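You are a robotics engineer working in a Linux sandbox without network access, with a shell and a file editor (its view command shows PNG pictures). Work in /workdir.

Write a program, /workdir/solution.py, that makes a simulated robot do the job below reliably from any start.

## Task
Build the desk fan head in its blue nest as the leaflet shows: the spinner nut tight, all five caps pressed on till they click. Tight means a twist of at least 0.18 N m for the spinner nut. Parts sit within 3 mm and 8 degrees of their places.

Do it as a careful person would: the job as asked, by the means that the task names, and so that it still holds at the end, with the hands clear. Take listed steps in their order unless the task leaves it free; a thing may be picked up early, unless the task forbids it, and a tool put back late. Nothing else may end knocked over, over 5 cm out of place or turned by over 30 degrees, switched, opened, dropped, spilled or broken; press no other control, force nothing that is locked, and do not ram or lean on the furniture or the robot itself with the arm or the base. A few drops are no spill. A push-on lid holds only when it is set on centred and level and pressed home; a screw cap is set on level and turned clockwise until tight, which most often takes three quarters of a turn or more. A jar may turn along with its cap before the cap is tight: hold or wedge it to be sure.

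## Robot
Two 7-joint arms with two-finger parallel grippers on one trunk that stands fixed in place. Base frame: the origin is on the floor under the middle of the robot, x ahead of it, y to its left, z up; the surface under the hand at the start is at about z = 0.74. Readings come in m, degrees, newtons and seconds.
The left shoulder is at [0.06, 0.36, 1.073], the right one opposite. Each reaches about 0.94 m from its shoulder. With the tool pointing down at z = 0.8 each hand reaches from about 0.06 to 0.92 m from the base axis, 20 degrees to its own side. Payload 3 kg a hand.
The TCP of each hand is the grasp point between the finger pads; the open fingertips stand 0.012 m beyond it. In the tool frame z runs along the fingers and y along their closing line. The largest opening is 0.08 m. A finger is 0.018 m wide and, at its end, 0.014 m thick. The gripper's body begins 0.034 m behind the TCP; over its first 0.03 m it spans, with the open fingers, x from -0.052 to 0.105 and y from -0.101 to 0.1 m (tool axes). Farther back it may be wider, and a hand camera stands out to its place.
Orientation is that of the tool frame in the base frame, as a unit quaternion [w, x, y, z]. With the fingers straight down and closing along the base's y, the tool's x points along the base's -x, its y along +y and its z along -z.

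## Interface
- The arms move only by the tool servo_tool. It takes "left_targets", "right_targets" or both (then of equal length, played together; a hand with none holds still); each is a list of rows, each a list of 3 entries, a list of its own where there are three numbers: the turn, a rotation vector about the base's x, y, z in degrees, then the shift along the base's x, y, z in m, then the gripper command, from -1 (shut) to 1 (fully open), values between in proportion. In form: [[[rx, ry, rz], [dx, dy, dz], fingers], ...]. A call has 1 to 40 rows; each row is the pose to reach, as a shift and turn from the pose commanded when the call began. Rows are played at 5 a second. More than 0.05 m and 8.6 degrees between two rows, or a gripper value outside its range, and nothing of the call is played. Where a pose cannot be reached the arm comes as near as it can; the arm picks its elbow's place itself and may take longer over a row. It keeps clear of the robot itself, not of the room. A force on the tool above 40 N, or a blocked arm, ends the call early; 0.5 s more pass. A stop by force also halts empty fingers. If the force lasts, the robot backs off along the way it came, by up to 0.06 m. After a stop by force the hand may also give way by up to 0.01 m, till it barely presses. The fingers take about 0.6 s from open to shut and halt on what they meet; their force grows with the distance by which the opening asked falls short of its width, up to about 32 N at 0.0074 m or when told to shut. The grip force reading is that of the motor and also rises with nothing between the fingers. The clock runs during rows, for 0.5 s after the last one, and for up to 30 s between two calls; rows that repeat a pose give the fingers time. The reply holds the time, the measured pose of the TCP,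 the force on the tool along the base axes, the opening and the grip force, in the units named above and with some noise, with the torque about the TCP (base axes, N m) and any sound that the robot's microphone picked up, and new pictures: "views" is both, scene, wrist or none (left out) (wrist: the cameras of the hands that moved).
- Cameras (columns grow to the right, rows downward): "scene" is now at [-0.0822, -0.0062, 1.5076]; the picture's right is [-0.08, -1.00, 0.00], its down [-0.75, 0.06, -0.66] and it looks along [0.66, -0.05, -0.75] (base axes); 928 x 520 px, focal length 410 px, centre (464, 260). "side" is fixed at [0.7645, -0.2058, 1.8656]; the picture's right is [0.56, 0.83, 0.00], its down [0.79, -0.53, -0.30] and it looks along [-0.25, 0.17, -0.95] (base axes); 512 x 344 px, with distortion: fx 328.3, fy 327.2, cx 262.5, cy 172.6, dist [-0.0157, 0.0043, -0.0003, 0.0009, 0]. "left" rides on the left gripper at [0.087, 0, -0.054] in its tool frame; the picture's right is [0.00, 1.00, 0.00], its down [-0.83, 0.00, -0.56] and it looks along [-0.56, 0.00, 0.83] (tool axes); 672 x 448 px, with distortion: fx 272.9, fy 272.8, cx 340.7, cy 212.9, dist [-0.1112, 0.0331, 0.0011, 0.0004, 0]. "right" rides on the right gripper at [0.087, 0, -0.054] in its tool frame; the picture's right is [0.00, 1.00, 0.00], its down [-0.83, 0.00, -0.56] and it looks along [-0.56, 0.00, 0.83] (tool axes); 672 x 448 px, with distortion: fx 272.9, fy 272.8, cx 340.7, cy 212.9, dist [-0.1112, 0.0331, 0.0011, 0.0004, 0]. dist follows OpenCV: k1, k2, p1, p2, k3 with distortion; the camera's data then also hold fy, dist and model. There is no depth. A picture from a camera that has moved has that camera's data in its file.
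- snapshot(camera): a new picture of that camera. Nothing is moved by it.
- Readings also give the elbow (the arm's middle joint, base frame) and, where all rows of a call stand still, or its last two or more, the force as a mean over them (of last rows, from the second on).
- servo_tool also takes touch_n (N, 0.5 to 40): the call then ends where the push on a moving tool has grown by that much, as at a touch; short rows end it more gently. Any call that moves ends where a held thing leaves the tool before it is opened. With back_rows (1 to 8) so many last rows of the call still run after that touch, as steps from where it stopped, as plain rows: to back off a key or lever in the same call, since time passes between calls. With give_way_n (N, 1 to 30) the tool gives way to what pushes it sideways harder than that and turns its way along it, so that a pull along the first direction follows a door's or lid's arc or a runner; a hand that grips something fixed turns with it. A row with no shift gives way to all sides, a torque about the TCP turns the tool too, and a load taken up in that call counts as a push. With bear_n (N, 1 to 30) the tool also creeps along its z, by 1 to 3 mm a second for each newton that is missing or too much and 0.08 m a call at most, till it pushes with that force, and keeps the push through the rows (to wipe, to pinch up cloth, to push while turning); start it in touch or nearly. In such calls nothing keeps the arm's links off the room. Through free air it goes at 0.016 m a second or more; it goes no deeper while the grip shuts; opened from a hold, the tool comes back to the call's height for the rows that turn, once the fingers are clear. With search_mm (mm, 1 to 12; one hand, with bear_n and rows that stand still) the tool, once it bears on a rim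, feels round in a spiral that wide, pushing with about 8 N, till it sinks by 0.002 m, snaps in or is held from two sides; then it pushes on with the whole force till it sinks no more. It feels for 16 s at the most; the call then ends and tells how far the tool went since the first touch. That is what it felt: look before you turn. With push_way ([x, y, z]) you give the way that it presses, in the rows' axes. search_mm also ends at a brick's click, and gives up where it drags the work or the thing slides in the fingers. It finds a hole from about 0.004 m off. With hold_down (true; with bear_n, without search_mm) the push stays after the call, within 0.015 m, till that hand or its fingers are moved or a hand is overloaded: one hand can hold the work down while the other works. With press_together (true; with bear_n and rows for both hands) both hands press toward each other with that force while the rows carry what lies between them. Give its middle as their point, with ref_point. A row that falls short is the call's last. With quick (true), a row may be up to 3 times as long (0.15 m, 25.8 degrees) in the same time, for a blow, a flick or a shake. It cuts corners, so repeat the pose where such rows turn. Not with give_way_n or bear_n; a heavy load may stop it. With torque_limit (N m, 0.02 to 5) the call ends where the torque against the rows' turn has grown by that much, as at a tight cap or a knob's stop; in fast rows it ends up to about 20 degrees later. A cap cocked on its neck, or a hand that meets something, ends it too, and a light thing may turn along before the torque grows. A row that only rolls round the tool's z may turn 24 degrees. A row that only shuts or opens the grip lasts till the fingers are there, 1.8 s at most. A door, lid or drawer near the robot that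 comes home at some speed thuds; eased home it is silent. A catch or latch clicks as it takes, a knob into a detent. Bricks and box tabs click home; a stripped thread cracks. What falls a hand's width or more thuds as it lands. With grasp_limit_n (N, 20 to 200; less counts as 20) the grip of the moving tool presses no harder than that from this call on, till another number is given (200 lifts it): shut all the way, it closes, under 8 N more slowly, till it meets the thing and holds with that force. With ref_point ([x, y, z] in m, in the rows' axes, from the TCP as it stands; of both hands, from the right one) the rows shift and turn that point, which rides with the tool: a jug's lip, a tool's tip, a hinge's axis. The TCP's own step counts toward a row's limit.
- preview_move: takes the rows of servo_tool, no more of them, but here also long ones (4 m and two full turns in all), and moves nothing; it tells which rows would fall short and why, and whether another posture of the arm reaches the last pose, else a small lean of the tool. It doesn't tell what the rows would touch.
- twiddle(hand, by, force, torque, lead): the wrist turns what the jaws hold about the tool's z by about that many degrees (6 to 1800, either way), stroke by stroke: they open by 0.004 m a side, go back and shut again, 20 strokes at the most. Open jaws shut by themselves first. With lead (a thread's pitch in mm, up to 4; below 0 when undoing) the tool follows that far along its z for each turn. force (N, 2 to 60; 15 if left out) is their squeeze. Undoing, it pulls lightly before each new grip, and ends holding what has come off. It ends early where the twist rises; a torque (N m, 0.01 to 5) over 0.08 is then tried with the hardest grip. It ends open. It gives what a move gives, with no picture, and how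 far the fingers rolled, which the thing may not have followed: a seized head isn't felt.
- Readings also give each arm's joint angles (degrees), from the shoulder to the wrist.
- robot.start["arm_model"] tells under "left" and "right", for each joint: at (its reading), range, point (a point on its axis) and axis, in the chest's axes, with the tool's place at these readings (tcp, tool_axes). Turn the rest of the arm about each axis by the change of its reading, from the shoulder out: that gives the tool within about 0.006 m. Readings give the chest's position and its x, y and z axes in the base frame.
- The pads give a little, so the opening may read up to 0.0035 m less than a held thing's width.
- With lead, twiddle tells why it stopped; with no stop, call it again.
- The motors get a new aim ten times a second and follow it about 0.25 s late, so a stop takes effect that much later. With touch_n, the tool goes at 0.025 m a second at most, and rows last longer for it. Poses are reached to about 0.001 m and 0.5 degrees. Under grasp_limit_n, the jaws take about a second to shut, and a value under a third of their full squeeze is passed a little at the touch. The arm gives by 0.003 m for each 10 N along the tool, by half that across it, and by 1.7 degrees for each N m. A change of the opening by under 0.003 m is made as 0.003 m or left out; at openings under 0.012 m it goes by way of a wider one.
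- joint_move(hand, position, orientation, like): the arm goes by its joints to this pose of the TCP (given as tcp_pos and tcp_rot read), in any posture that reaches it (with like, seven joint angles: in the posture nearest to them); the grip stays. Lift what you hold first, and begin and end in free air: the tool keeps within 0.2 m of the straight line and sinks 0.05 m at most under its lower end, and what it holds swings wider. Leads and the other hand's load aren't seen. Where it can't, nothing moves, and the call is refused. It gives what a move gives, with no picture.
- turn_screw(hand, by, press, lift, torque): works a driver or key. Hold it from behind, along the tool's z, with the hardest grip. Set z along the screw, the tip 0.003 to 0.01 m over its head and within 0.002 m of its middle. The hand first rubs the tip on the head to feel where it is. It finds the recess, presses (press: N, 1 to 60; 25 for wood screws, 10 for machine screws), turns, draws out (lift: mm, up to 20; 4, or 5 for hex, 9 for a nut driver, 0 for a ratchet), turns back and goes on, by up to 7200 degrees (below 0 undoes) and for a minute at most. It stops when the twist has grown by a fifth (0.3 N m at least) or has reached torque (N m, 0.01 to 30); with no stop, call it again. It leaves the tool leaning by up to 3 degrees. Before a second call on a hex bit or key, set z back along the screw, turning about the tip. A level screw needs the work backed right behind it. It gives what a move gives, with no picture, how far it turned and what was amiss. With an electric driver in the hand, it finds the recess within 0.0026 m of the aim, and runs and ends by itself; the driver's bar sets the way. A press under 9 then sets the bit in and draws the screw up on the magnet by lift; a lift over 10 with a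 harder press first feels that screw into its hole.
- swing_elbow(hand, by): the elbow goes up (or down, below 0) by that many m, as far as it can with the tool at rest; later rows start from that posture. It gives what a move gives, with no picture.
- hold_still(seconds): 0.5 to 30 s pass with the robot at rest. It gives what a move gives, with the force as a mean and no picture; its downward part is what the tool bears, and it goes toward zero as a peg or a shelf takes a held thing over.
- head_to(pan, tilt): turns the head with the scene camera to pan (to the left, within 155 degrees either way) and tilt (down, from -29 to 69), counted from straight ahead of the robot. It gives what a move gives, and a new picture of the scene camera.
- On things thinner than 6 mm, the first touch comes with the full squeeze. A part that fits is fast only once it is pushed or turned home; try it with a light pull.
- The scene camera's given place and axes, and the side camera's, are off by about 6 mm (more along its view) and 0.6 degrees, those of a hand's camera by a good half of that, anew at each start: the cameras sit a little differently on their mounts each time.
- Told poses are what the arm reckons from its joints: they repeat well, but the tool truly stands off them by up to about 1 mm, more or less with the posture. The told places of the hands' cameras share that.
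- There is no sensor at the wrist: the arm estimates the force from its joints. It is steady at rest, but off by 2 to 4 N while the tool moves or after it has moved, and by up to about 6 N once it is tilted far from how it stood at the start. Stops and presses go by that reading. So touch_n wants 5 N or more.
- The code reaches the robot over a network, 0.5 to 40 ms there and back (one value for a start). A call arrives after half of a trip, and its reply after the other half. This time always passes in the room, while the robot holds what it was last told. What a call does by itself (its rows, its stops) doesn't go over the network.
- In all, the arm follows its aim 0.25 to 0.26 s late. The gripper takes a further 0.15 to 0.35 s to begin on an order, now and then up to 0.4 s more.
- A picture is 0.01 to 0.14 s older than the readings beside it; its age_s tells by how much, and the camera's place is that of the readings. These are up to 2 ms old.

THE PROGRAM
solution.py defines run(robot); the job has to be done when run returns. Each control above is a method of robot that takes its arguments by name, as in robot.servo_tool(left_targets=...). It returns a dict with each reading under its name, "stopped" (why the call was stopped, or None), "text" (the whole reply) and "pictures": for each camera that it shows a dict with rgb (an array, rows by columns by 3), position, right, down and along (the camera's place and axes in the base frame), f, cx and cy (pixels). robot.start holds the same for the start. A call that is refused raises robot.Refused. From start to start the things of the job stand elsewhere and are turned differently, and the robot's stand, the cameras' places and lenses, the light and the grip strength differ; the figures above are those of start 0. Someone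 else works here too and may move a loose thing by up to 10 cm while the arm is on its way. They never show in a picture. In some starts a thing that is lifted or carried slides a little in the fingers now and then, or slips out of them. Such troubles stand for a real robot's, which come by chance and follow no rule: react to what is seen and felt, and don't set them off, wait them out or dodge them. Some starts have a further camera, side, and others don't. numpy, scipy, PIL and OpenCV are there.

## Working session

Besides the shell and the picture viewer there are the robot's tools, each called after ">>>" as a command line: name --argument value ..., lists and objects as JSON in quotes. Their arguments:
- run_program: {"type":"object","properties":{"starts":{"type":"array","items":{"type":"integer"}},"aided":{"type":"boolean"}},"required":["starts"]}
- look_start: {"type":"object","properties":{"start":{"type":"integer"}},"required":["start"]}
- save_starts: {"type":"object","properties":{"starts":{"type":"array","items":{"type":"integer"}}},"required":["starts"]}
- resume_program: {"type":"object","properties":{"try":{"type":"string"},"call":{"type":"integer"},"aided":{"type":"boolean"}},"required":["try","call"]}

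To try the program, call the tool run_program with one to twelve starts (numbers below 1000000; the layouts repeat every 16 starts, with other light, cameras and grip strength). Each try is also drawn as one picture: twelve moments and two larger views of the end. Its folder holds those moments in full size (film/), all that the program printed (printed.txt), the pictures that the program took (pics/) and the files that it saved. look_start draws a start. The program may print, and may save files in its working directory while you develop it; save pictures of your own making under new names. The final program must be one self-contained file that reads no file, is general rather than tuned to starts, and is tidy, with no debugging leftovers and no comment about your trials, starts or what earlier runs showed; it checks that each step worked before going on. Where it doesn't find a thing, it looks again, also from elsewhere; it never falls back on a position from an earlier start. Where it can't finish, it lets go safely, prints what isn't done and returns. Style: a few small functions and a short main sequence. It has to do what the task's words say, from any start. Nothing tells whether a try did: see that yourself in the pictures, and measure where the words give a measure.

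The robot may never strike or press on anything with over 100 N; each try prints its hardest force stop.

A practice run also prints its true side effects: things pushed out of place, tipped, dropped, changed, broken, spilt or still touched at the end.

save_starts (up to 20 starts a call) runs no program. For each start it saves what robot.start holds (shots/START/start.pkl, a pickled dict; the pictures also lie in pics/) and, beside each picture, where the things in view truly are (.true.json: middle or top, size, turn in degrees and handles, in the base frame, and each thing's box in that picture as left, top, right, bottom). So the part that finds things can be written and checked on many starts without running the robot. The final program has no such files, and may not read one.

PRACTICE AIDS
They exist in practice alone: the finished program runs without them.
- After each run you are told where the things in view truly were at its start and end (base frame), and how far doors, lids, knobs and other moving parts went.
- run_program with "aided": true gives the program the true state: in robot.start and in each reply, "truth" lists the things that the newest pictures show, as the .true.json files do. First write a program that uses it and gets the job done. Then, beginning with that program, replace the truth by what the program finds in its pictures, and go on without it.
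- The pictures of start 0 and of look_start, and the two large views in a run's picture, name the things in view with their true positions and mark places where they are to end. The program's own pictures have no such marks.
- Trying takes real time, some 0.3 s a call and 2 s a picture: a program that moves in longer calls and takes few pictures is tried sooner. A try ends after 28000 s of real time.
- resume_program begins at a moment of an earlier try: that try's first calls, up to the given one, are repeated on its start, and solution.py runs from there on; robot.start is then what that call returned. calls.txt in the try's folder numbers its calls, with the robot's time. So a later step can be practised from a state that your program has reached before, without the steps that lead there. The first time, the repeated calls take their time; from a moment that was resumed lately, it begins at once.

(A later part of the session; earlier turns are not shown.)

```bash
cd /workdir; cat build.sh; wc -l src/*; cat src/00_head.py src/10_geometry.py src/20_arm.py src/30_view.py
```

```text
#!/bin/bash
# ./build.sh exp/dev.py : development build ; ./build.sh : final build
cd /workdir
if [ -n "$1" ]; then cat src/*.py "$@" > solution.py; else cat src/*.py | grep -v '# dev$' > solution.py; fi
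cat src/*.py > tools/lib.py
cat tools/offline_tail.py >> tools/lib.py
python3 -c "import ast;ast.parse(open('solution.py').read())"
python3 -m pyflakes solution.py 2>/dev/null | head
   21 src/00_head.py
   69 src/10_geometry.py
  130 src/20_arm.py
   46 src/30_view.py
  107 src/40_shapes.py
   96 src/50_fit.py
   56 src/52_search.py
   38 src/55_calibrate.py
  122 src/60_parts.py
  180 src/70_find.py
  150 src/74_grips.py
  198 src/76_plan.py
   30 src/78_bench.py
  150 src/80_move.py
  246 src/85_handle.py
   80 src/90_main.py
 1719 total
"""Builds the desk fan head in its nest. Lengths are in metres, angles in degrees, poses are 4 x 4 matrices."""
import copy
import itertools
from collections import namedtuple

import cv2
import numpy as np
from scipy.spatial import cKDTree
from scipy.spatial.transform import Rotation

MM = 0.001
TABLE = 0.74
TRAVEL = 0.99

# The parts in the leaflet's order, and how many there are of each.
COUNTS = {"back": 1, "spacer": 1, "hub": 1, "blade": 6, "disc": 1, "nut": 1, "ring": 1, "guard": 1, "stud cap": 4, "centre cap": 1}


class Failed(Exception):
    """A step did not work out."""


# ---------------------------------------------------------------- geometry

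def pose(place=(0, 0, 0), rotation=np.eye(3)):
    result = np.eye(4)
    result[:3, :3], result[:3, 3] = rotation, place
    return result


def poses(places, twists):
    """Many poses from their places and rotation vectors in degrees."""
    result = np.tile(np.eye(4), (len(places), 1, 1))
    result[:, :3, :3], result[:, :3, 3] = Rotation.from_rotvec(twists, degrees=True).as_matrix(), places
    return result


def shift(x=0.0, y=0.0, z=0.0):
    return pose((x, y, z))


def turn(axis, degrees):
    vector = np.eye(3)["xyz".index(axis)] if isinstance(axis, str) else unit(axis)
    return pose(rotation=Rotation.from_rotvec(vector * degrees, degrees=True).as_matrix())


def unit(vectors):
    return vectors / np.maximum(np.linalg.norm(vectors, axis=-1, keepdims=True), 1e-12)


def inverse(frame):
    return np.linalg.inv(frame)


def carry(frame, points):
    """Points taken along by a pose, or by each of many poses."""
    offset = frame[:3, 3] if frame.ndim == 2 else frame[:, None, :3, 3]
    return np.asarray(points) @ frame[..., :3, :3].swapaxes(-1, -2) + offset


def difference(start, end):
    """The shift and the turn (a rotation vector) that lead from one pose to another."""
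    return end[:3, 3] - start[:3, 3], Rotation.from_matrix(end[:3, :3] @ start[:3, :3].T).as_rotvec(degrees=True)


def apart(start, end):
    return tuple(np.linalg.norm(part) for part in difference(start, end))


def between(start, end, share):
    step, twist = difference(start, end)
    return pose(start[:3, 3] + step * share, Rotation.from_rotvec(twist * share, degrees=True).as_matrix() @ start[:3, :3])


def heading(frame):
    return np.degrees(np.arctan2(frame[1, 0], frame[0, 0]))


def tilt(frame):
    return np.degrees(np.arccos(np.clip(frame[2, 2], -1, 1)))


def wrap(degrees, period=360):
    return (degrees + period / 2) % period - period / 2


def downward(yaw=0.0, lean=0.0, roll=0.0):
    """The tool pointing down; at yaw 0 its camera is on the robot's side, and lean swings the fingers away from it."""
    return turn("z", yaw) @ turn("x", roll) @ turn("y", 180 - lean)


# ---------------------------------------------------------------- arms

class Kinematics:
    """Forward and inverse kinematics of one arm, for many poses at once."""
    REST = np.array([0, 25, 0, 100, 0, 60, -45.0])
    STIFF = np.array([0.2, 0.1, 1.0, 0.0, 0.6, 0.1, 0.0])

    def __init__(self, model, chest):
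        self.zero, self.limits = np.array(model["at"]), np.array(model["range"])
        self.limits = self.limits + [6, -6]
        self.limits[3] = 38, 160
        self.points = carry(chest, model["point"])
        self.axes = unit(np.array(model["axis"])) @ chest[:3, :3].T
        self.tool = chest @ pose(model["tcp"], Rotation.from_matrix(np.array(model["tool_axes"]).T).as_matrix())
        self.shoulder = self.points[0]

    def forward(self, joints):
        """Tool poses, and each joint's place and axis."""
        joints = np.atleast_2d(joints)
        rotation, offset = np.tile(np.eye(3), (len(joints), 1, 1)), np.zeros((len(joints), 3))
        places, axes = [], []
        for point, axis, angles in zip(self.points, self.axes, np.radians(joints - self.zero).T):
            places.append(rotation @ point + offset)
            axes.append(rotation @ axis)
            cross = np.cross(np.eye(3), axis)
            spin = np.eye(3) + np.sin(angles)[:, None, None] * cross + (1 - np.cos(angles))[:, None, None] * (cross @ cross)
            rotation = rotation @ spin
            offset = places[-1] - rotation @ point
        tools = np.tile(np.eye(4), (len(joints), 1, 1))
        tools[:, :3, :3], tools[:, :3, 3] = rotation @ self.tool[:3, :3], rotation @ self.tool[:3, 3] + offset
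        return tools, np.stack(places, 1), np.stack(axes, 1)

    def errors(self, tools, targets):
        twist = Rotation.from_matrix(targets[:, :3, :3] @ tools[:, :3, :3].transpose(0, 2, 1)).as_rotvec()
        return np.c_[targets[:, :3, 3] - tools[:, :3, 3], 0.2 * twist]

    def seeds(self, targets):
        joints = np.tile(self.REST, (len(targets), 1))
        way = targets[:, :3, 3] - 0.2 * targets[:, :3, 2] - self.shoulder
        joints[:, 0] = np.degrees(np.arctan2(way[:, 1], way[:, 0])) * self.axes[0, 2]
        tools, _, axes = self.forward(joints)
        twist = Rotation.from_matrix(targets[:, :3, :3] @ tools[:, :3, :3].transpose(0, 2, 1)).as_rotvec(degrees=True)
        joints[:, 6] += (twist * axes[:, 6]).sum(1)
        return joints

    def solve(self, targets, joints=None):
        """Joint angles for these tool poses, and whether each pose is reached."""
        targets = np.array(targets).reshape(-1, 4, 4)
        joints = self.seeds(targets) if joints is None else np.array(np.broadcast_to(joints, (len(targets), 7)))
        for step in range(40):
            tools, places, axes = self.forward(joints)
            jacobian = np.concatenate([np.cross(axes, tools[:, None, :3, 3] - places), 0.2 * axes], 2).transpose(0, 2, 1)
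            inside = np.minimum(joints - self.limits[:, 0], self.limits[:, 1] - joints)
            ease = 0.15 * self.STIFF * (self.REST - joints) + np.sign(self.limits.mean(1) - joints) * np.maximum(15 - inside, 0) * 0.4
            ease = np.radians(ease) * (step < 28)
            wanted = self.errors(tools, targets) - np.einsum("nij,nj->ni", jacobian, ease)
            gain = np.linalg.solve(jacobian @ jacobian.transpose(0, 2, 1) + 2e-4 * np.eye(6), wanted[..., None])
            change = np.degrees(ease + (jacobian * gain).sum(1))
            change *= 20 / np.maximum(np.abs(change).max(1, keepdims=True), 20)
            joints = np.clip(joints + change, *self.limits.T)
        return joints, np.linalg.norm(self.errors(self.forward(joints)[0], targets), axis=1) < 0.7 * MM

    def strain(self, joints):
        """How awkward postures are: 0 in the middle of the ranges, about 1 for each joint at its end."""
        inside = np.minimum(joints - self.limits[:, 0], self.limits[:, 1] - joints)
        return (np.clip(1 - inside / 25, 0, 1) ** 2).sum(-1) + (np.abs(joints[..., [2, 4]]).sum(-1) / 150) ** 2


class Arm:
    """One arm with its gripper and camera. tool is the measured pose, aim the commanded one, load the part in the hand."""

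    def __init__(self, robot, side):
        self.robot, self.side, self.fingers, self.load, self.snapped = robot, side, 1.0, None, False
        start = robot.start
        self.chain = Kinematics(start["arm_model"][side], pose(start["chest position"], np.array(start["chest axes"]).T))
        self.read(start)
        self.told_mount = inverse(self.tool) @ camera_pose(start["pictures"][side])
        self.mount, self.gains = self.told_mount, np.ones(3)

    def read(self, reply, aim=None):
        def get(name):
            return np.array(reply[f"{self.side}_{name}"])
        self.tool = pose(get("tcp_pos"), Rotation.from_quat(np.roll(get("tcp_rot"), -1)).as_matrix())
        self.joints, self.width, self.text = get("joint angles"), float(get("gripper_width")), reply["text"]
        self.snapped |= any(line.startswith("heard") and ("snap" in line or "click" in line) for line in self.text.splitlines())
        self.aim = self.tool if aim is None or reply.get("stopped") else aim
        return not reply.get("stopped")

    def call(self, control, aim=None, **arguments):
        """Runs one of the robot's controls, which is to end at the aim; tells whether it got to its end without a stop."""
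        try:
            return self.read(control(**arguments), aim)
        except self.robot.Refused as refusal:
            raise Failed(f"the {self.side} arm refused a move: {refusal}") from refusal

    def play(self, tools, **options):
        rows = [[twist.tolist(), step.tolist(), self.fingers] for step, twist in (difference(self.aim, tool) for tool in tools)]
        return self.call(self.robot.servo_tool, None if "bear_n" in options else tools[-1], **{f"{self.side}_targets": rows}, **options)

    def line(self, target, speed=0.2, rest=0, **options):
        """Moves the tool along a straight line."""
        length, angle = apart(self.aim, target)
        count = int(np.clip(np.ceil(max(length * 5 / speed, angle / 8)), 1, 40 - rest))
        return self.play([between(self.aim, target, k / count) for k in range(1, count + 1)] + [target] * rest, **options)

    def swing(self, target, joints, splits=2):
        """Goes by the joints, through free air; a way that is refused as a whole is taken in halves."""
        quaternion = np.roll(Rotation.from_matrix(target[:3, :3]).as_quat(), 1)
        try:
            self.call(self.robot.joint_move, target, hand=self.side, position=target[:3, 3].tolist(),
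                      orientation=quaternion.tolist(), like=np.ravel(joints).tolist())
        except Failed:
            if not splits:
                raise
            posture = (self.joints + joints) / 2
            halfway = pose((self.tool[:3, 3] + target[:3, 3]) / 2, self.chain.forward(posture)[0][0, :3, :3])
            self.swing(halfway, self.chain.solve(halfway, posture)[0], splits - 1)
            self.swing(target, joints, splits - 1)

    def open(self, width, rest=4, **options):
        self.fingers = float(np.clip(width / 0.04 - 1, -1, 1))
        self.play([self.aim] * rest, **options)

    def look(self):
        picture = self.robot.snapshot(camera=self.side)["pictures"][self.side]
        self.tool = camera_pose(picture) @ inverse(self.told_mount)
        view = View(picture, self.tool @ self.mount, self.tool, self.width)
        view.rgb *= self.gains
        return view

# ---------------------------------------------------------------- pictures

def camera_pose(picture):
    axes = np.array([picture["right"], picture["down"], picture["along"]]).T
    return pose(picture["position"], Rotation.from_matrix(axes).as_matrix())


class View:
    """A picture of a hand's camera with the poses of camera and tool; screens are the shapes that block its sight."""

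    def __init__(self, picture, camera, tool, width):
        self.rgb = np.array(picture["rgb"], np.float32)
        self.camera, self.tool, self.width = camera, tool, width
        self.screens = [(finger_shape(width), tool)]
        self.focal = np.array([picture["f"], picture.get("fy", picture["f"])])
        self.centre = np.array([picture["cx"], picture["cy"]]) - 0.5
        self.lens = np.array(picture.get("dist", np.zeros(5)), float)

    def project(self, points):
        local = (np.asarray(points) - self.camera[:3, 3]) @ self.camera[:3, :3]
        x, y = np.moveaxis(np.clip(local[..., :2] / np.maximum(local[..., 2:], 1e-3), -4, 4), -1, 0)
        k1, k2, p1, p2, k3 = self.lens
        r2 = x * x + y * y
        gain = 1 + r2 * (k1 + r2 * (k2 + r2 * k3))
        bent = [x * gain + 2 * p1 * x * y + p2 * (r2 + 2 * x * x), y * gain + p1 * (r2 + 2 * y * y) + 2 * p2 * x * y]
        return np.stack(bent, -1) * self.focal + self.centre

    def rays(self, pixels):
        scaled = ((np.asarray(pixels, float) - self.centre) / self.focal).reshape(-1, 1, 2)
        flat = cv2.undistortPointsIter(scaled, np.eye(3), self.lens, None, None, (3, 30, 1e-9)).reshape(-1, 2)
        return unit(np.c_[flat, np.ones(len(flat))]) @ self.camera[:3, :3].T

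    def on_level(self, pixels, height):
        rays, eye = self.rays(pixels), self.camera[:3, 3]
        return eye + rays * (height - eye[2]) / np.minimum(rays[:, 2:], -1e-3)

    def inside(self, pixels, margin=0):
        return ((pixels >= margin) & (pixels <= np.array(self.rgb.shape[1::-1]) - 1 - margin)).all(-1)


def sample(image, pixels):
    """The image at these (rows, columns, 2) positions, interpolated."""
    grid = np.asarray(pixels, np.float32)
    return cv2.remap(image, grid[..., 0], grid[..., 1], cv2.INTER_LINEAR, borderMode=cv2.BORDER_REPLICATE)
```

```bash
cd /workdir; cat src/40_shapes.py src/50_fit.py src/52_search.py src/55_calibrate.py src/60_parts.py
```

```text
# ---------------------------------------------------------------- shapes

class Shape:
    """A triangle mesh with marks along its edges; lines are further edges drawn on it, as (start, end, normal)."""

    def __init__(self, pieces, lines=(), colour=None, spacing=1.5 * MM):
        self.pieces, self.colour = pieces, colour
        self.triangles = np.concatenate([vertices[faces] for vertices, faces in pieces]) if pieces else np.zeros((0, 3, 3))
        edges = [edges_of(*piece) for piece in pieces] + [np.array([[a, b, n, n]], float) for a, b, n in lines]
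        edges = np.concatenate(edges)
        drawn = np.arange(len(edges)) >= len(edges) - len(lines)
        lengths = np.linalg.norm(edges[:, 1] - edges[:, 0], axis=1)
        counts = np.maximum(np.round(lengths / spacing), 1).astype(int)
        owner = np.repeat(np.arange(len(edges)), counts)
        share = (np.concatenate([np.arange(count) for count in counts]) + 0.5) / counts[owner]
        start, end, self.side_a, self.side_b = edges[owner].transpose(1, 0, 2)
        self.marks, self.tangents = start + (end - start) * share[:, None], unit(end - start)
        self.weights = np.minimum(lengths / counts / spacing, 1)[owner]
        self.sharp = ((self.side_a * self.side_b).sum(1) < 0.8) | drawn[owner]

    def round_about(self, point):
        """The same shape, with less weight on the marks far from a point."""
        shape = copy.copy(self)
        shape.weights = self.weights / (1 + (np.linalg.norm(self.marks - point, axis=1) / (60 * MM)) ** 2) ** 2
        return shape

    def scatter(self, spacing):
        """Points spread evenly over the surface."""
        first, second, third = self.triangles.transpose(1, 0, 2)
        total = np.cumsum(np.linalg.norm(np.cross(second - first, third - first), axis=1) / 2)
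        index = np.arange(int(total[-1] / spacing ** 2 * 8))
        owner = np.searchsorted(total, (index + 0.5) / len(index) * total[-1])
        depth, side = np.sqrt(index * 0.7548777 % 1)[:, None], (index * 0.5698403 % 1)[:, None]
        points = first[owner] * (1 - depth) + (second[owner] * (1 - side) + third[owner] * side) * depth
        cells = np.unique(np.floor(points / spacing), axis=0, return_inverse=True)[1].ravel()
        return np.stack([np.bincount(cells, axis) / np.bincount(cells) for axis in points.T], 1)

    def depths(self, eye, rays):
        """How many of their own lengths the rays run before they meet the shape."""
        corners = self.triangles - eye
        normals = np.cross(corners[:, 1] - corners[:, 0], corners[:, 2] - corners[:, 0])
        offsets = (normals * corners[:, 0]).sum(1)
        corners, normals, offsets = corners[offsets < 0], normals[offsets < 0], offsets[offsets < 0]
        nearness = rays @ (normals / offsets[:, None]).T
        for k in range(3):
            nearness *= rays @ np.cross(corners[:, k], corners[:, k - 1]).T >= 0
        return 1 / nearness.max(1, initial=1e-9)

    def hides(self, eye, points):
        return self.depths(eye, points - eye) < 0.998

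    def visible(self, eye):
        """The marks that show as edges from the eye, and which of them are on the outline."""
        facing_a, facing_b = (((eye - self.marks) * side).sum(1) > 0 for side in (self.side_a, self.side_b))
        outline = facing_a != facing_b
        chosen = np.flatnonzero(outline | (self.sharp & facing_a))
        lifted = self.marks[chosen] + unit(self.side_a + self.side_b)[chosen] * 0.1 * MM
        chosen = chosen[~self.hides(eye, lifted)]
        return chosen, outline[chosen]


def edges_of(vertices, faces):
    """Rows of start, end and the two faces' normals for all edges of a closed mesh that are not flat."""
    corners = vertices[faces]
    normals = np.cross(corners[:, 1] - corners[:, 0], corners[:, 2] - corners[:, 0])
    owners = {(face[k - 1], face[k]): i for i, face in enumerate(faces.tolist()) for k in range(3)}
    a, b, first, second = np.array([(a, b, i, owners[b, a]) for (a, b), i in owners.items() if a < b and (b, a) in owners]).T
    edges = np.stack([vertices[a], vertices[b], unit(normals[first]), unit(normals[second])], 1)
    return edges[(edges[:, 2] * edges[:, 3]).sum(1) < 1 - 1e-7]


def loft(rings, closed=False):
    """A solid through rings of points that run anticlockwise round the way from the first ring to the last."""
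    rings = np.asarray(rings, float)
    count, size = rings.shape[:2]
    index = np.arange(count * size).reshape(count, size)
    lower, upper = (index, np.roll(index, -1, 0)) if closed else (index[:-1], index[1:])
    faces = [np.stack([lower, np.roll(lower, -1, 1), np.roll(upper, -1, 1)], -1), np.stack([lower, np.roll(upper, -1, 1), upper], -1)]
    if not closed:
        strip = np.array([(k, k + 1, size - 1 - k) for k in range(size // 2 - (size % 2 == 0))]
                         + [(k + 1, size - 2 - k, size - 1 - k) for k in range(size // 2 - 1)])
        faces += [index[0][strip[:, ::-1]], index[-1][strip]]
    return rings.reshape(-1, 3), np.concatenate([part.reshape(-1, 3) for part in faces])


def circle(radius, height, count, centre=(0, 0), phase=0.0):
    angles = np.radians(phase + np.arange(count) * 360 / count)
    return np.c_[centre[0] + radius * np.cos(angles), centre[1] + radius * np.sin(angles), np.full(count, height)]


def lathe(profile, count=32, centre=(0, 0), hollow=False, phase=0.0):
    """A turned solid from (radius, height) pairs in mm, rising on the outside and, if hollow, falling on the inside."""
    return loft([circle(radius, height, count, centre, phase) * MM for radius, height in profile], hollow)


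def block(xs, ys, zs):
    """A box between these limits in mm."""
    (x0, x1), (y0, y1) = sorted(xs), sorted(ys)
    return loft(np.array([[(x0, y0, z), (x1, y0, z), (x1, y1, z), (x0, y1, z)] for z in sorted(zs)]) * MM)


def drawn_loop(corners):
    """Lines round a level polygon whose corners are given in mm."""
    corners = np.asarray(corners, float) * MM
    return [(a, b, (0, 0, 1)) for a, b in zip(corners, np.roll(corners, -1, 0))]


# ---------------------------------------------------------------- fitting shapes to pictures

def edge_marks(view, shape, frame, screens=()):
    """The shape's visible marks in this view, with their pixels, outward directions and whether they are outline."""
    eye = view.camera[:3, 3]
    chosen, outline = shape.visible(carry(inverse(frame), eye))
    points = carry(frame, shape.marks[chosen])
    pixels = view.project(points)
    free = view.inside(pixels, 4)
    for screen, place in screens:
        free[free] = ~screen.hides(carry(inverse(place), eye), carry(inverse(place), points[free]))
    chosen, outline, points, pixels = chosen[free], outline[free], points[free], pixels[free]
    along = view.project(points + shape.tangents[chosen] @ frame[:3, :3].T * 0.1 * MM) - pixels
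    outward = view.project(points + (shape.side_a + shape.side_b)[chosen] @ frame[:3, :3].T * 0.1 * MM) - pixels
    across = unit(along)[:, ::-1] * [1, -1]
    across *= np.where((across * outward).sum(1, keepdims=True) < 0, -1, 1)
    scale = np.linalg.norm(along, axis=1) * np.linalg.norm(points - eye, axis=1) / (0.1 * MM * view.focal[0])
    return chosen, pixels, across, outline, shape.weights[chosen] * np.minimum(scale, 1)


def find_edges(view, pixels, across, reach, colour=None, outline=None):
    """How far along each direction the most likely edge lies, in pixels, and how clear it is (0 to 1)."""
    steps = np.arange(-reach - 2.5, reach + 2.6, 0.5)
    line = pixels[:, None] + across[:, None] * steps[:, None]
    sideways = across[:, None, ::-1] * [1, -1]
    colours = sum(sample(view.rgb, line + k * sideways) for k in (-1, 0, 1)) / 3
    slope = np.linalg.norm(colours[:, 3:] - colours[:, :-3], axis=2)
    slope = (slope[:, 1:] + slope[:, :-1]) / 2
    before, middle, after = slope[:, 1:-3], slope[:, 2:-2], slope[:, 3:-1]
    offsets = steps[4:-4] + 0.25 * (after - before) / np.maximum(2 * middle - before - after, 1e-6)
    clear = np.where((middle >= before) & (middle > after), np.clip((middle - 5) / 20, 0, 1) * (1 + middle / 150), 0)
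    if colour:
        own = colour(colours)
        clear *= np.where(outline[:, None], 0.15 + 0.85 * np.clip(own[:, :-8] - own[:, 8:], 0, 1), 0.1 + 0.6 * own[:, :-8] * own[:, 8:])
    best = (clear * np.exp(-0.5 * (steps[4:-4] / (0.7 * reach)) ** 2)).argmax(1)
    rows = np.arange(len(best))
    return np.clip(offsets[rows, best], -reach - 1, reach + 1), np.minimum(clear[rows, best], 1)


def nudge(change):
    return pose(change[:3], Rotation.from_rotvec(change[3:]).as_matrix())


def fit(sightings, guess, freedom, reaches=(6, 4, 3, 2, 2), pivot=None):
    """Refines a pose until the shape's edges lie on those in the pictures.

    sightings are (view, shape, screens) triples; freedom tells how far the guess may be off along (mm) and about (degrees)
    its own axes or those of the pivot. Returns the pose and the share of the outline that the pictures confirm.
    """
    spread = np.maximum(np.r_[np.array(freedom[:3]) * MM, np.radians(freedom[3:])], 1e-7)
    pivot = guess if pivot is None else pivot
    change, agreement, local = np.zeros(6), 0.0, inverse(pivot) @ guess
    for reach in reaches:
        found = []
        for view, shape, screens in sightings:
            chosen, pixels, across, outline, weights = edge_marks(view, shape, pivot @ nudge(change) @ local, screens)
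            if len(chosen):
                offsets, clear = find_edges(view, pixels, across, reach, shape.colour, outline)
                found.append((view, shape.marks[chosen], pixels + across * offsets[:, None], across, weights, clear, outline))
        if not found:
            return guess, 0.0
        weights, clear, outline = (np.concatenate([entry[k] for entry in found]) for k in (4, 5, 6))

        def misses(trial):
            frame = pivot @ nudge(trial) @ local
            return np.concatenate([((view.project(carry(frame, marks)) - seen) * across).sum(1) for view, marks, seen, across, *_ in found])

        miss = misses(change)
        slopes = np.stack([(misses(change + step) - miss) / 1e-6 for step in np.eye(6) * 1e-6], 1)
        step = np.zeros(6)
        for tolerance in reach * np.array([1, 0.5, 0.3, 0.3]):
            trust = weights * clear / (1 + ((miss + slopes @ step) / tolerance) ** 2) ** 2 / (0.5 * reach) ** 2
            step = -np.linalg.solve(slopes.T @ (slopes * trust[:, None]) + np.diag(spread ** -2),
                                    slopes.T @ (trust * miss) + change / spread ** 2)
        change += step
        counted = weights * np.where(outline, 1, 0.3)
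        agreement = (counted * (np.abs(miss + slopes @ step) < 0.9) * (clear > 0.2)).sum() / max(counted.sum(), 1e-9)
    return pivot @ nudge(change) @ local, agreement


def best_fit(sightings, guesses, freedom, **options):
    """fit from one guess after another until one agrees well; a later guess has to do clearly better than an earlier one."""
    best = guesses[0], -1.0
    for guess in guesses:
        frame, agreement = fit(sightings, guess, freedom, **options)
        best = (frame, agreement) if agreement > best[1] + 0.07 else best
        if agreement > 0.62:
            break
    return best


def locate(views, shape, guesses, freedom, screens=(), **options):
    """best_fit for one shape in views of the hands' cameras."""
    return best_fit([(view, shape, [*view.screens, *screens]) for view in views], guesses, freedom, **options)


def silhouette(view, shape, frame):
    """The pixels that a shape covers."""
    mask = np.zeros(view.rgb.shape[:2], np.uint8)
    corners = carry(frame, shape.triangles.reshape(-1, 3))
    ahead = ((corners - view.camera[:3, 3]) @ view.camera[:3, 2] > 10 * MM).reshape(-1, 3).all(1)
    for triangle in np.clip(view.project(corners), -2000, 3000).reshape(-1, 3, 2)[ahead]:
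        cv2.fillConvexPoly(mask, np.round(triangle * 16).astype(np.int32), 1, cv2.LINE_8, 4)
    return mask > 0


class Patch:
    """A coarse cut-out of a view round a place, on which silhouettes are scored: +1 on the colour, -1 off it."""

    def __init__(self, view, place, colour, screens=(), cell=2.2 * MM, size=64, ignore=None):
        eye = view.camera[:3, 3]
        ahead = unit(place - eye)
        right = unit(np.cross(view.camera[:3, 1], ahead))
        step = cell / np.linalg.norm(place - eye)
        axes = np.stack([right * step, np.cross(ahead, right) * step, ahead], 1)
        axes[:, 2] -= axes[:, :2].sum(1) * size / 2
        self.size, self.cell, self.matrix = size, cell, np.linalg.inv(axes) @ np.c_[np.eye(3), -eye]
        ticks = (np.arange(3 * size) + 0.5) / 3
        rays = np.stack([*np.meshgrid(ticks, ticks), np.ones((3 * size, 3 * size))], -1) @ axes.T
        pixels = view.project(eye + rays)
        known = view.inside(pixels) * (1.0 if ignore is None else 1 - sample(ignore, pixels))
        own, known = (image.reshape(size, 3, size, 3).mean((1, 3)).ravel() for image in (colour(sample(view.rgb, pixels)), known))
        self.evidence = np.float32((2 * ramp(own, 0, 0.6) - 1) * known)
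        self.depth = np.full(size * size, np.inf)
        for screen, frame in screens:
            local = rays[1::3, 1::3].reshape(-1, 3) @ frame[:3, :3]
            self.depth = np.minimum(self.depth, screen.depths(carry(inverse(frame), eye), local))

    def score(self, points, frames):
        """The balance of each pose's silhouette, in square mm."""
        x, y, z = np.float32(self.matrix @ frames).swapaxes(0, 1) @ np.float32(np.c_[points, np.ones(len(points))].T)
        cells = np.clip(y / z, 0, self.size - 1).astype(int) * self.size + np.clip(x / z, 0, self.size - 1).astype(int)
        cells[z > self.depth[cells]] = 0
        covered = np.zeros((len(frames), self.size ** 2), np.float32)
        covered[np.arange(len(frames))[:, None], cells] = 1
        return covered[:, 1:] @ self.evidence[1:] * (self.cell / MM) ** 2


def evolve(score, seeds, middle, spread, rounds=14, size=500):
    """The pose with the best score, bred from the seeds; spread (mm and degrees, about the middle) shrinks on the way."""
    random = np.random.default_rng(0)
    frames = seeds[np.argsort(-score(seeds))]
    for age in range(rounds):
        parents = frames[:max(int(60 * 0.75 ** age), 2)]
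        steps = random.normal(size=(len(parents), size // len(parents), 6)) * spread * 0.87 ** age
        steps[:, 0] = 0
        changes = poses(steps[..., :3].reshape(-1, 3) * MM + middle, steps[..., 3:].reshape(-1, 3)) @ shift(*-middle)
        broods = parents[:, None] @ changes.reshape(len(parents), -1, 4, 4)
        values = score(broods.reshape(-1, 4, 4)).reshape(len(parents), -1)
        frames = broods[np.arange(len(parents)), values.argmax(1)][np.argsort(-values.max(1))]
    return frames[0], values.max()

# ---------------------------------------------------------------- the hand and its camera

FINGER_EDGES = np.array([[(8.37, 1.5, 9.97), (8.37, 8.06, 9.97)], [(8.37, 9.26, 8.97), (8.37, 9.39, -4.38)],
                         [(-8.37, 1.5, -5.38), (-8.37, 6.74, -5.38)], [(6.87, 7.95, -5.38), (-6.87, 7.94, -5.38)],
                         [(8.37, 14.33, 7.97), (8.37, 14.35, -3.38)], [(9.03, 16.76, -8), (10.02, 24.39, -21)],
                         [(-9.03, 9.05, -8), (-10.02, 14.9, -18)]]) * MM


def both_fingers(points, width):
    """Points on one finger, given from its pad's face, as points on both in the tool frame."""
    points = np.asarray(points) + [0, width / 2, 0]
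    return np.concatenate([points, points * [1, -1, 1]])


def finger_shape(width):
    """The fingers and the palm, as something that hides what lies behind it."""
    sections = [(-36, 12, 14, 30), (-22, 11.5, 12, 27), (-6.6, 10, 7.5, 17), (-6.4, 9.5, -0.4, 15.5), (11, 9.5, -0.4, 15.5)]
    rings = np.array([[(-x, near, z), (x, near, z), (x, far, z), (-x, far, z)] for z, x, near, far in sections]) * MM
    rings += [0, width / 2, 0]
    return Shape([loft(rings), loft(rings * [-1, -1, 1]), block((-20, 20), (-100, 100), (-60, -34))], spacing=1)


def mount_from_fingers(views):
    """Where the camera truly sits on the hand, from the fingers' edges at several openings."""
    grid = np.array(list(itertools.product(np.arange(-12, 12.1, 1.0), repeat=3))) * MM
    spots = [(8.4, y, z) for y in (2, 8.3) for z in (-4, 2, 9)] + [(x, y, -5.4) for x in (-7, 0) for y in (2, 7)]
    lit = [(8.4, 10.5, z) for z in (-4, 2, 8)] + [(x, 9.3, -5.4) for x in (-6, 0, 6)] + [(8.4, 5, 11.5), (-10, 4, -5.4)]
    contrast, sightings = 0, []
    for view in views:
        view.camera = inverse(view.tool) @ view.camera
        starts, ends = (both_fingers(FINGER_EDGES[:, k], view.width) for k in (0, 1))
        sightings.append((view, Shape([], [(a, b, (1, 0, -1)) for a, b in zip(starts, ends)], spacing=MM), ()))
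    for view, (points, sign) in itertools.product(views, ((spots, -1), (lit, 1))):
        places = both_fingers(np.array(points) * MM, view.width) + grid[:, None]
        contrast += sign * sample(np.minimum(view.rgb.mean(2), 130), view.project(places)).mean(1)
    frame, agreement = fit(sightings, pose(grid[contrast.argmax()]), (4, 4, 4, 0.25, 0.25, 0.25), (5, 4, 3, 2, 2))
    return inverse(frame) @ views[0].camera, agreement


# ---------------------------------------------------------------- the parts

def ramp(values, low, high):
    return np.clip((values - low) / (high - low), 0, 1)


def warm_colour(low, high, strength):
    """A test for colours between red (0) and yellow (1) that gives 0 to 1 for each pixel."""
    def test(pixels):
        red, green, blue = np.moveaxis(pixels, -1, 0)
        hue = (green - blue) / np.maximum(red - blue, 1)
        return ramp((red - blue) / (red + blue + 10), strength, strength + 0.15) * ramp(hue, low, low + 0.1) * ramp(hue, high, high - 0.1)
    return test


def dark(pixels):
    return ramp(pixels.max(-1), 110, 45)


def white(pixels):
    return ramp(pixels.min(-1), 128, 180)


def cream(pixels):
    return ramp(pixels[..., 0] / (pixels[..., 2] + 1), 1.03, 1.1) * ramp(pixels.min(-1), 70, 100)


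RED, ORANGE, YELLOW = warm_colour(-0.5, 0.22, 0.2), warm_colour(0.18, 0.75, 0.15), warm_colour(0.68, 1.4, 0.15)
STUDS = circle(90.0, 0, 4, phase=45)[:, :2]
HUB_POCKETS = [turn("z", yaw) @ shift(18.9 * MM, 0, 12 * MM) for yaw in range(0, 360, 60)]
RACK_POCKETS = [shift(-19.6 * MM, y * MM, 22 * MM) for y in range(-125, 126, 50)]
VANE = np.array([(5, 7.2, 13.8, 87.9), (9, 7.3, 14.9, 84.4), (13, 7.5, 17.4, 80.3), (18, 7.9, 22.4, 74.2), (23, 8.2, 28.7, 67.7),
                 (28, 8.5, 35.3, 60.7), (33, 8.8, 41.1, 53.2), (38, 9.1, 45, 44.9), (43, 9.5, 46.5, 37.6), (47.2, 9.6, 41.9, 35.9),
                 (50.4, 9.7, 31.9, 36.1), (53.1, 10.1, 18.1, 35.7)])


def blade_shape():
    """Root block, peg and vane; the origin is under the block, x runs outward. VANE holds x, z, chord and pitch."""
    rings = []
    for x, z, chord, pitch in VANE:
        _, along, normal = turn("x", pitch)[:3, :3].T
        middle = np.array([x, 0, z]) + np.outer(np.linspace(-0.5, 0.5, 5), chord * along)
        rings.append(np.r_[middle - 0.85 * normal, middle[::-1] + 0.85 * normal] * MM)
    return Shape([block((-5, 5), (-6, 6), (0, 13.9)), block((-2.85, 2.85), (-4.35, 4.35), (-9.9, 0)), loft(rings)], colour=ORANGE)


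def pocket_lines(pockets):
    mouth = np.array([(-2.88, -4.4, 0), (2.88, -4.4, 0), (2.88, 4.4, 0), (-2.88, 4.4, 0)]) * MM
    return [line for pocket in pockets for line in drawn_loop(carry(pocket, mouth) / MM)]


def hub_shape():
    return Shape([lathe([(26.3, 0), (26.3, 12)], 24)], pocket_lines(HUB_POCKETS) + drawn_loop(circle(6.0, 12, 6, phase=30)), spacing=MM)


def rack_shape():
    rails = [block((-28.6, -10.6), (-145, 145), (3, 22)), block((13, 32), (-135, 152), (3, 13.5))]
    return Shape([block((-35, 35), (-168, 168), (0, 3))] + rails, pocket_lines(RACK_POCKETS), spacing=2 * MM)


def back_shape():
    pieces = [lathe([(84.2, 70), (84.2, 74.3), (80, 74.3), (80, 70)], 48, hollow=True)]
    for stud in STUDS:
        pieces += [lathe([(7.3, 70.7), (7.3, 74.3)], 16, stud), lathe([(2.45, 74.3), (2.45, 115.2), (1.65, 116)], 12, stud)]
    shaft = [lathe([(12, 58), (12, 58.4)], 24), lathe([(5.75, 58.4), (5.75, 78.6)], 6), lathe([(3.85, 78.6), (3.85, 110.6), (3.05, 111.4)], 12)]
    return Shape(pieces + shaft, spacing=2 * MM)


def nest_shape():
    pocket = drawn_loop(circle(28.4 * 2 ** 0.5, 29.4, 4, phase=45))
    return Shape([block((-41.7, 41.7), (-55.4, 55.4), (0, 6.6)), block((-41, 41), (-40, 40), (6.6, 29.4))], pocket, spacing=2 * MM)


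def frame_pieces(height):
    """A rim with four lugs."""
    lugs = [lathe([(7.05, 0), (7.05, height), (3.05, height), (3.05, 0)], 16, stud, hollow=True) for stud in STUDS]
    return [lathe([(84.6, 0), (84.6, height), (80.6, height), (80.6, 0)], 48, hollow=True)] + lugs


SHAPES = {
    "back": back_shape(),
    "nest": nest_shape(),
    "rack": rack_shape(),
    "leaflet": Shape([loft([block((-4, 190), (-220, 220), (0, 1))[0][:4], block((145, 175), (-220, 220), (268, 269))[0][:4]])], spacing=1),
    "spacer": Shape([lathe([(12, 0), (12, 8.9), (6.3, 8.9), (5.8, 8.3), (5.8, 0)], hollow=True)], spacing=MM),
    "hub": hub_shape(),
    "blade": blade_shape(),
    "disc": Shape([lathe([(24.3, 0), (24.3, 9), (4.6, 9), (4.3, 8.5), (4.3, 0)], 48, hollow=True)], colour=ORANGE, spacing=MM),
    "nut": Shape([lathe([(14.4, 0), (14.4, 14.9), (12.5, 17)])], spacing=MM),
    "ring": Shape(frame_pieces(29.7), colour=YELLOW, spacing=2 * MM),
    "guard": Shape(frame_pieces(3.9) + [lathe([(18, 20), (18, 31.7)]), lathe([(3.8, 31.7), (3.8, 37.6)], 12)], spacing=2 * MM),
    "stud cap": Shape([lathe([(7, 0), (7, 11.8), (5, 14)], 24)], colour=RED, spacing=MM),
    "centre cap": Shape([lathe([(17, 0), (17, 8.7), (13.9, 10.4)])], colour=YELLOW, spacing=MM),
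}
BULKS = {**SHAPES, "back": Shape(SHAPES["back"].pieces + [lathe([(60, 52), (82, 70), (60, 60)]), block((-27.4, 27.4), (-27.4, 27.4), (8.5, 52))], spacing=1),
         "guard": Shape(SHAPES["guard"].pieces + [lathe([(82, 2), (75, 9), (64, 17), (18, 22)])], spacing=1)}
CLOUDS = {kind: shape.scatter({"leaflet": 14, "nest": 4, "back": 4, "rack": 4, "guard": 4, "ring": 4}.get(kind, 2.2) * MM) for kind, shape in BULKS.items()}
BLADE_MIDDLE = CLOUDS["blade"].mean(0)
BLADE_ROOT, ROOT_WIDTHS = np.array([0, 0, 7 * MM]), (10 * MM, 13 * MM)
LYING = turn("y", 16.6) @ turn("x", -44.3)


class Thing:
    """Something on the bench or on the fan."""

    def __init__(self, kind, frame):
        self.kind, self.frame = kind, frame

    def cloud(self):
        return carry(self.frame, CLOUDS[self.kind])

    def middle(self):
        return self.cloud().mean(0)

    def on_fan(self):
        return self.frame[2, 3] > TABLE + 50 * MM


def cloud_of(things):
    return np.concatenate([np.zeros((1, 3))] + [thing.cloud() for thing in things])
```

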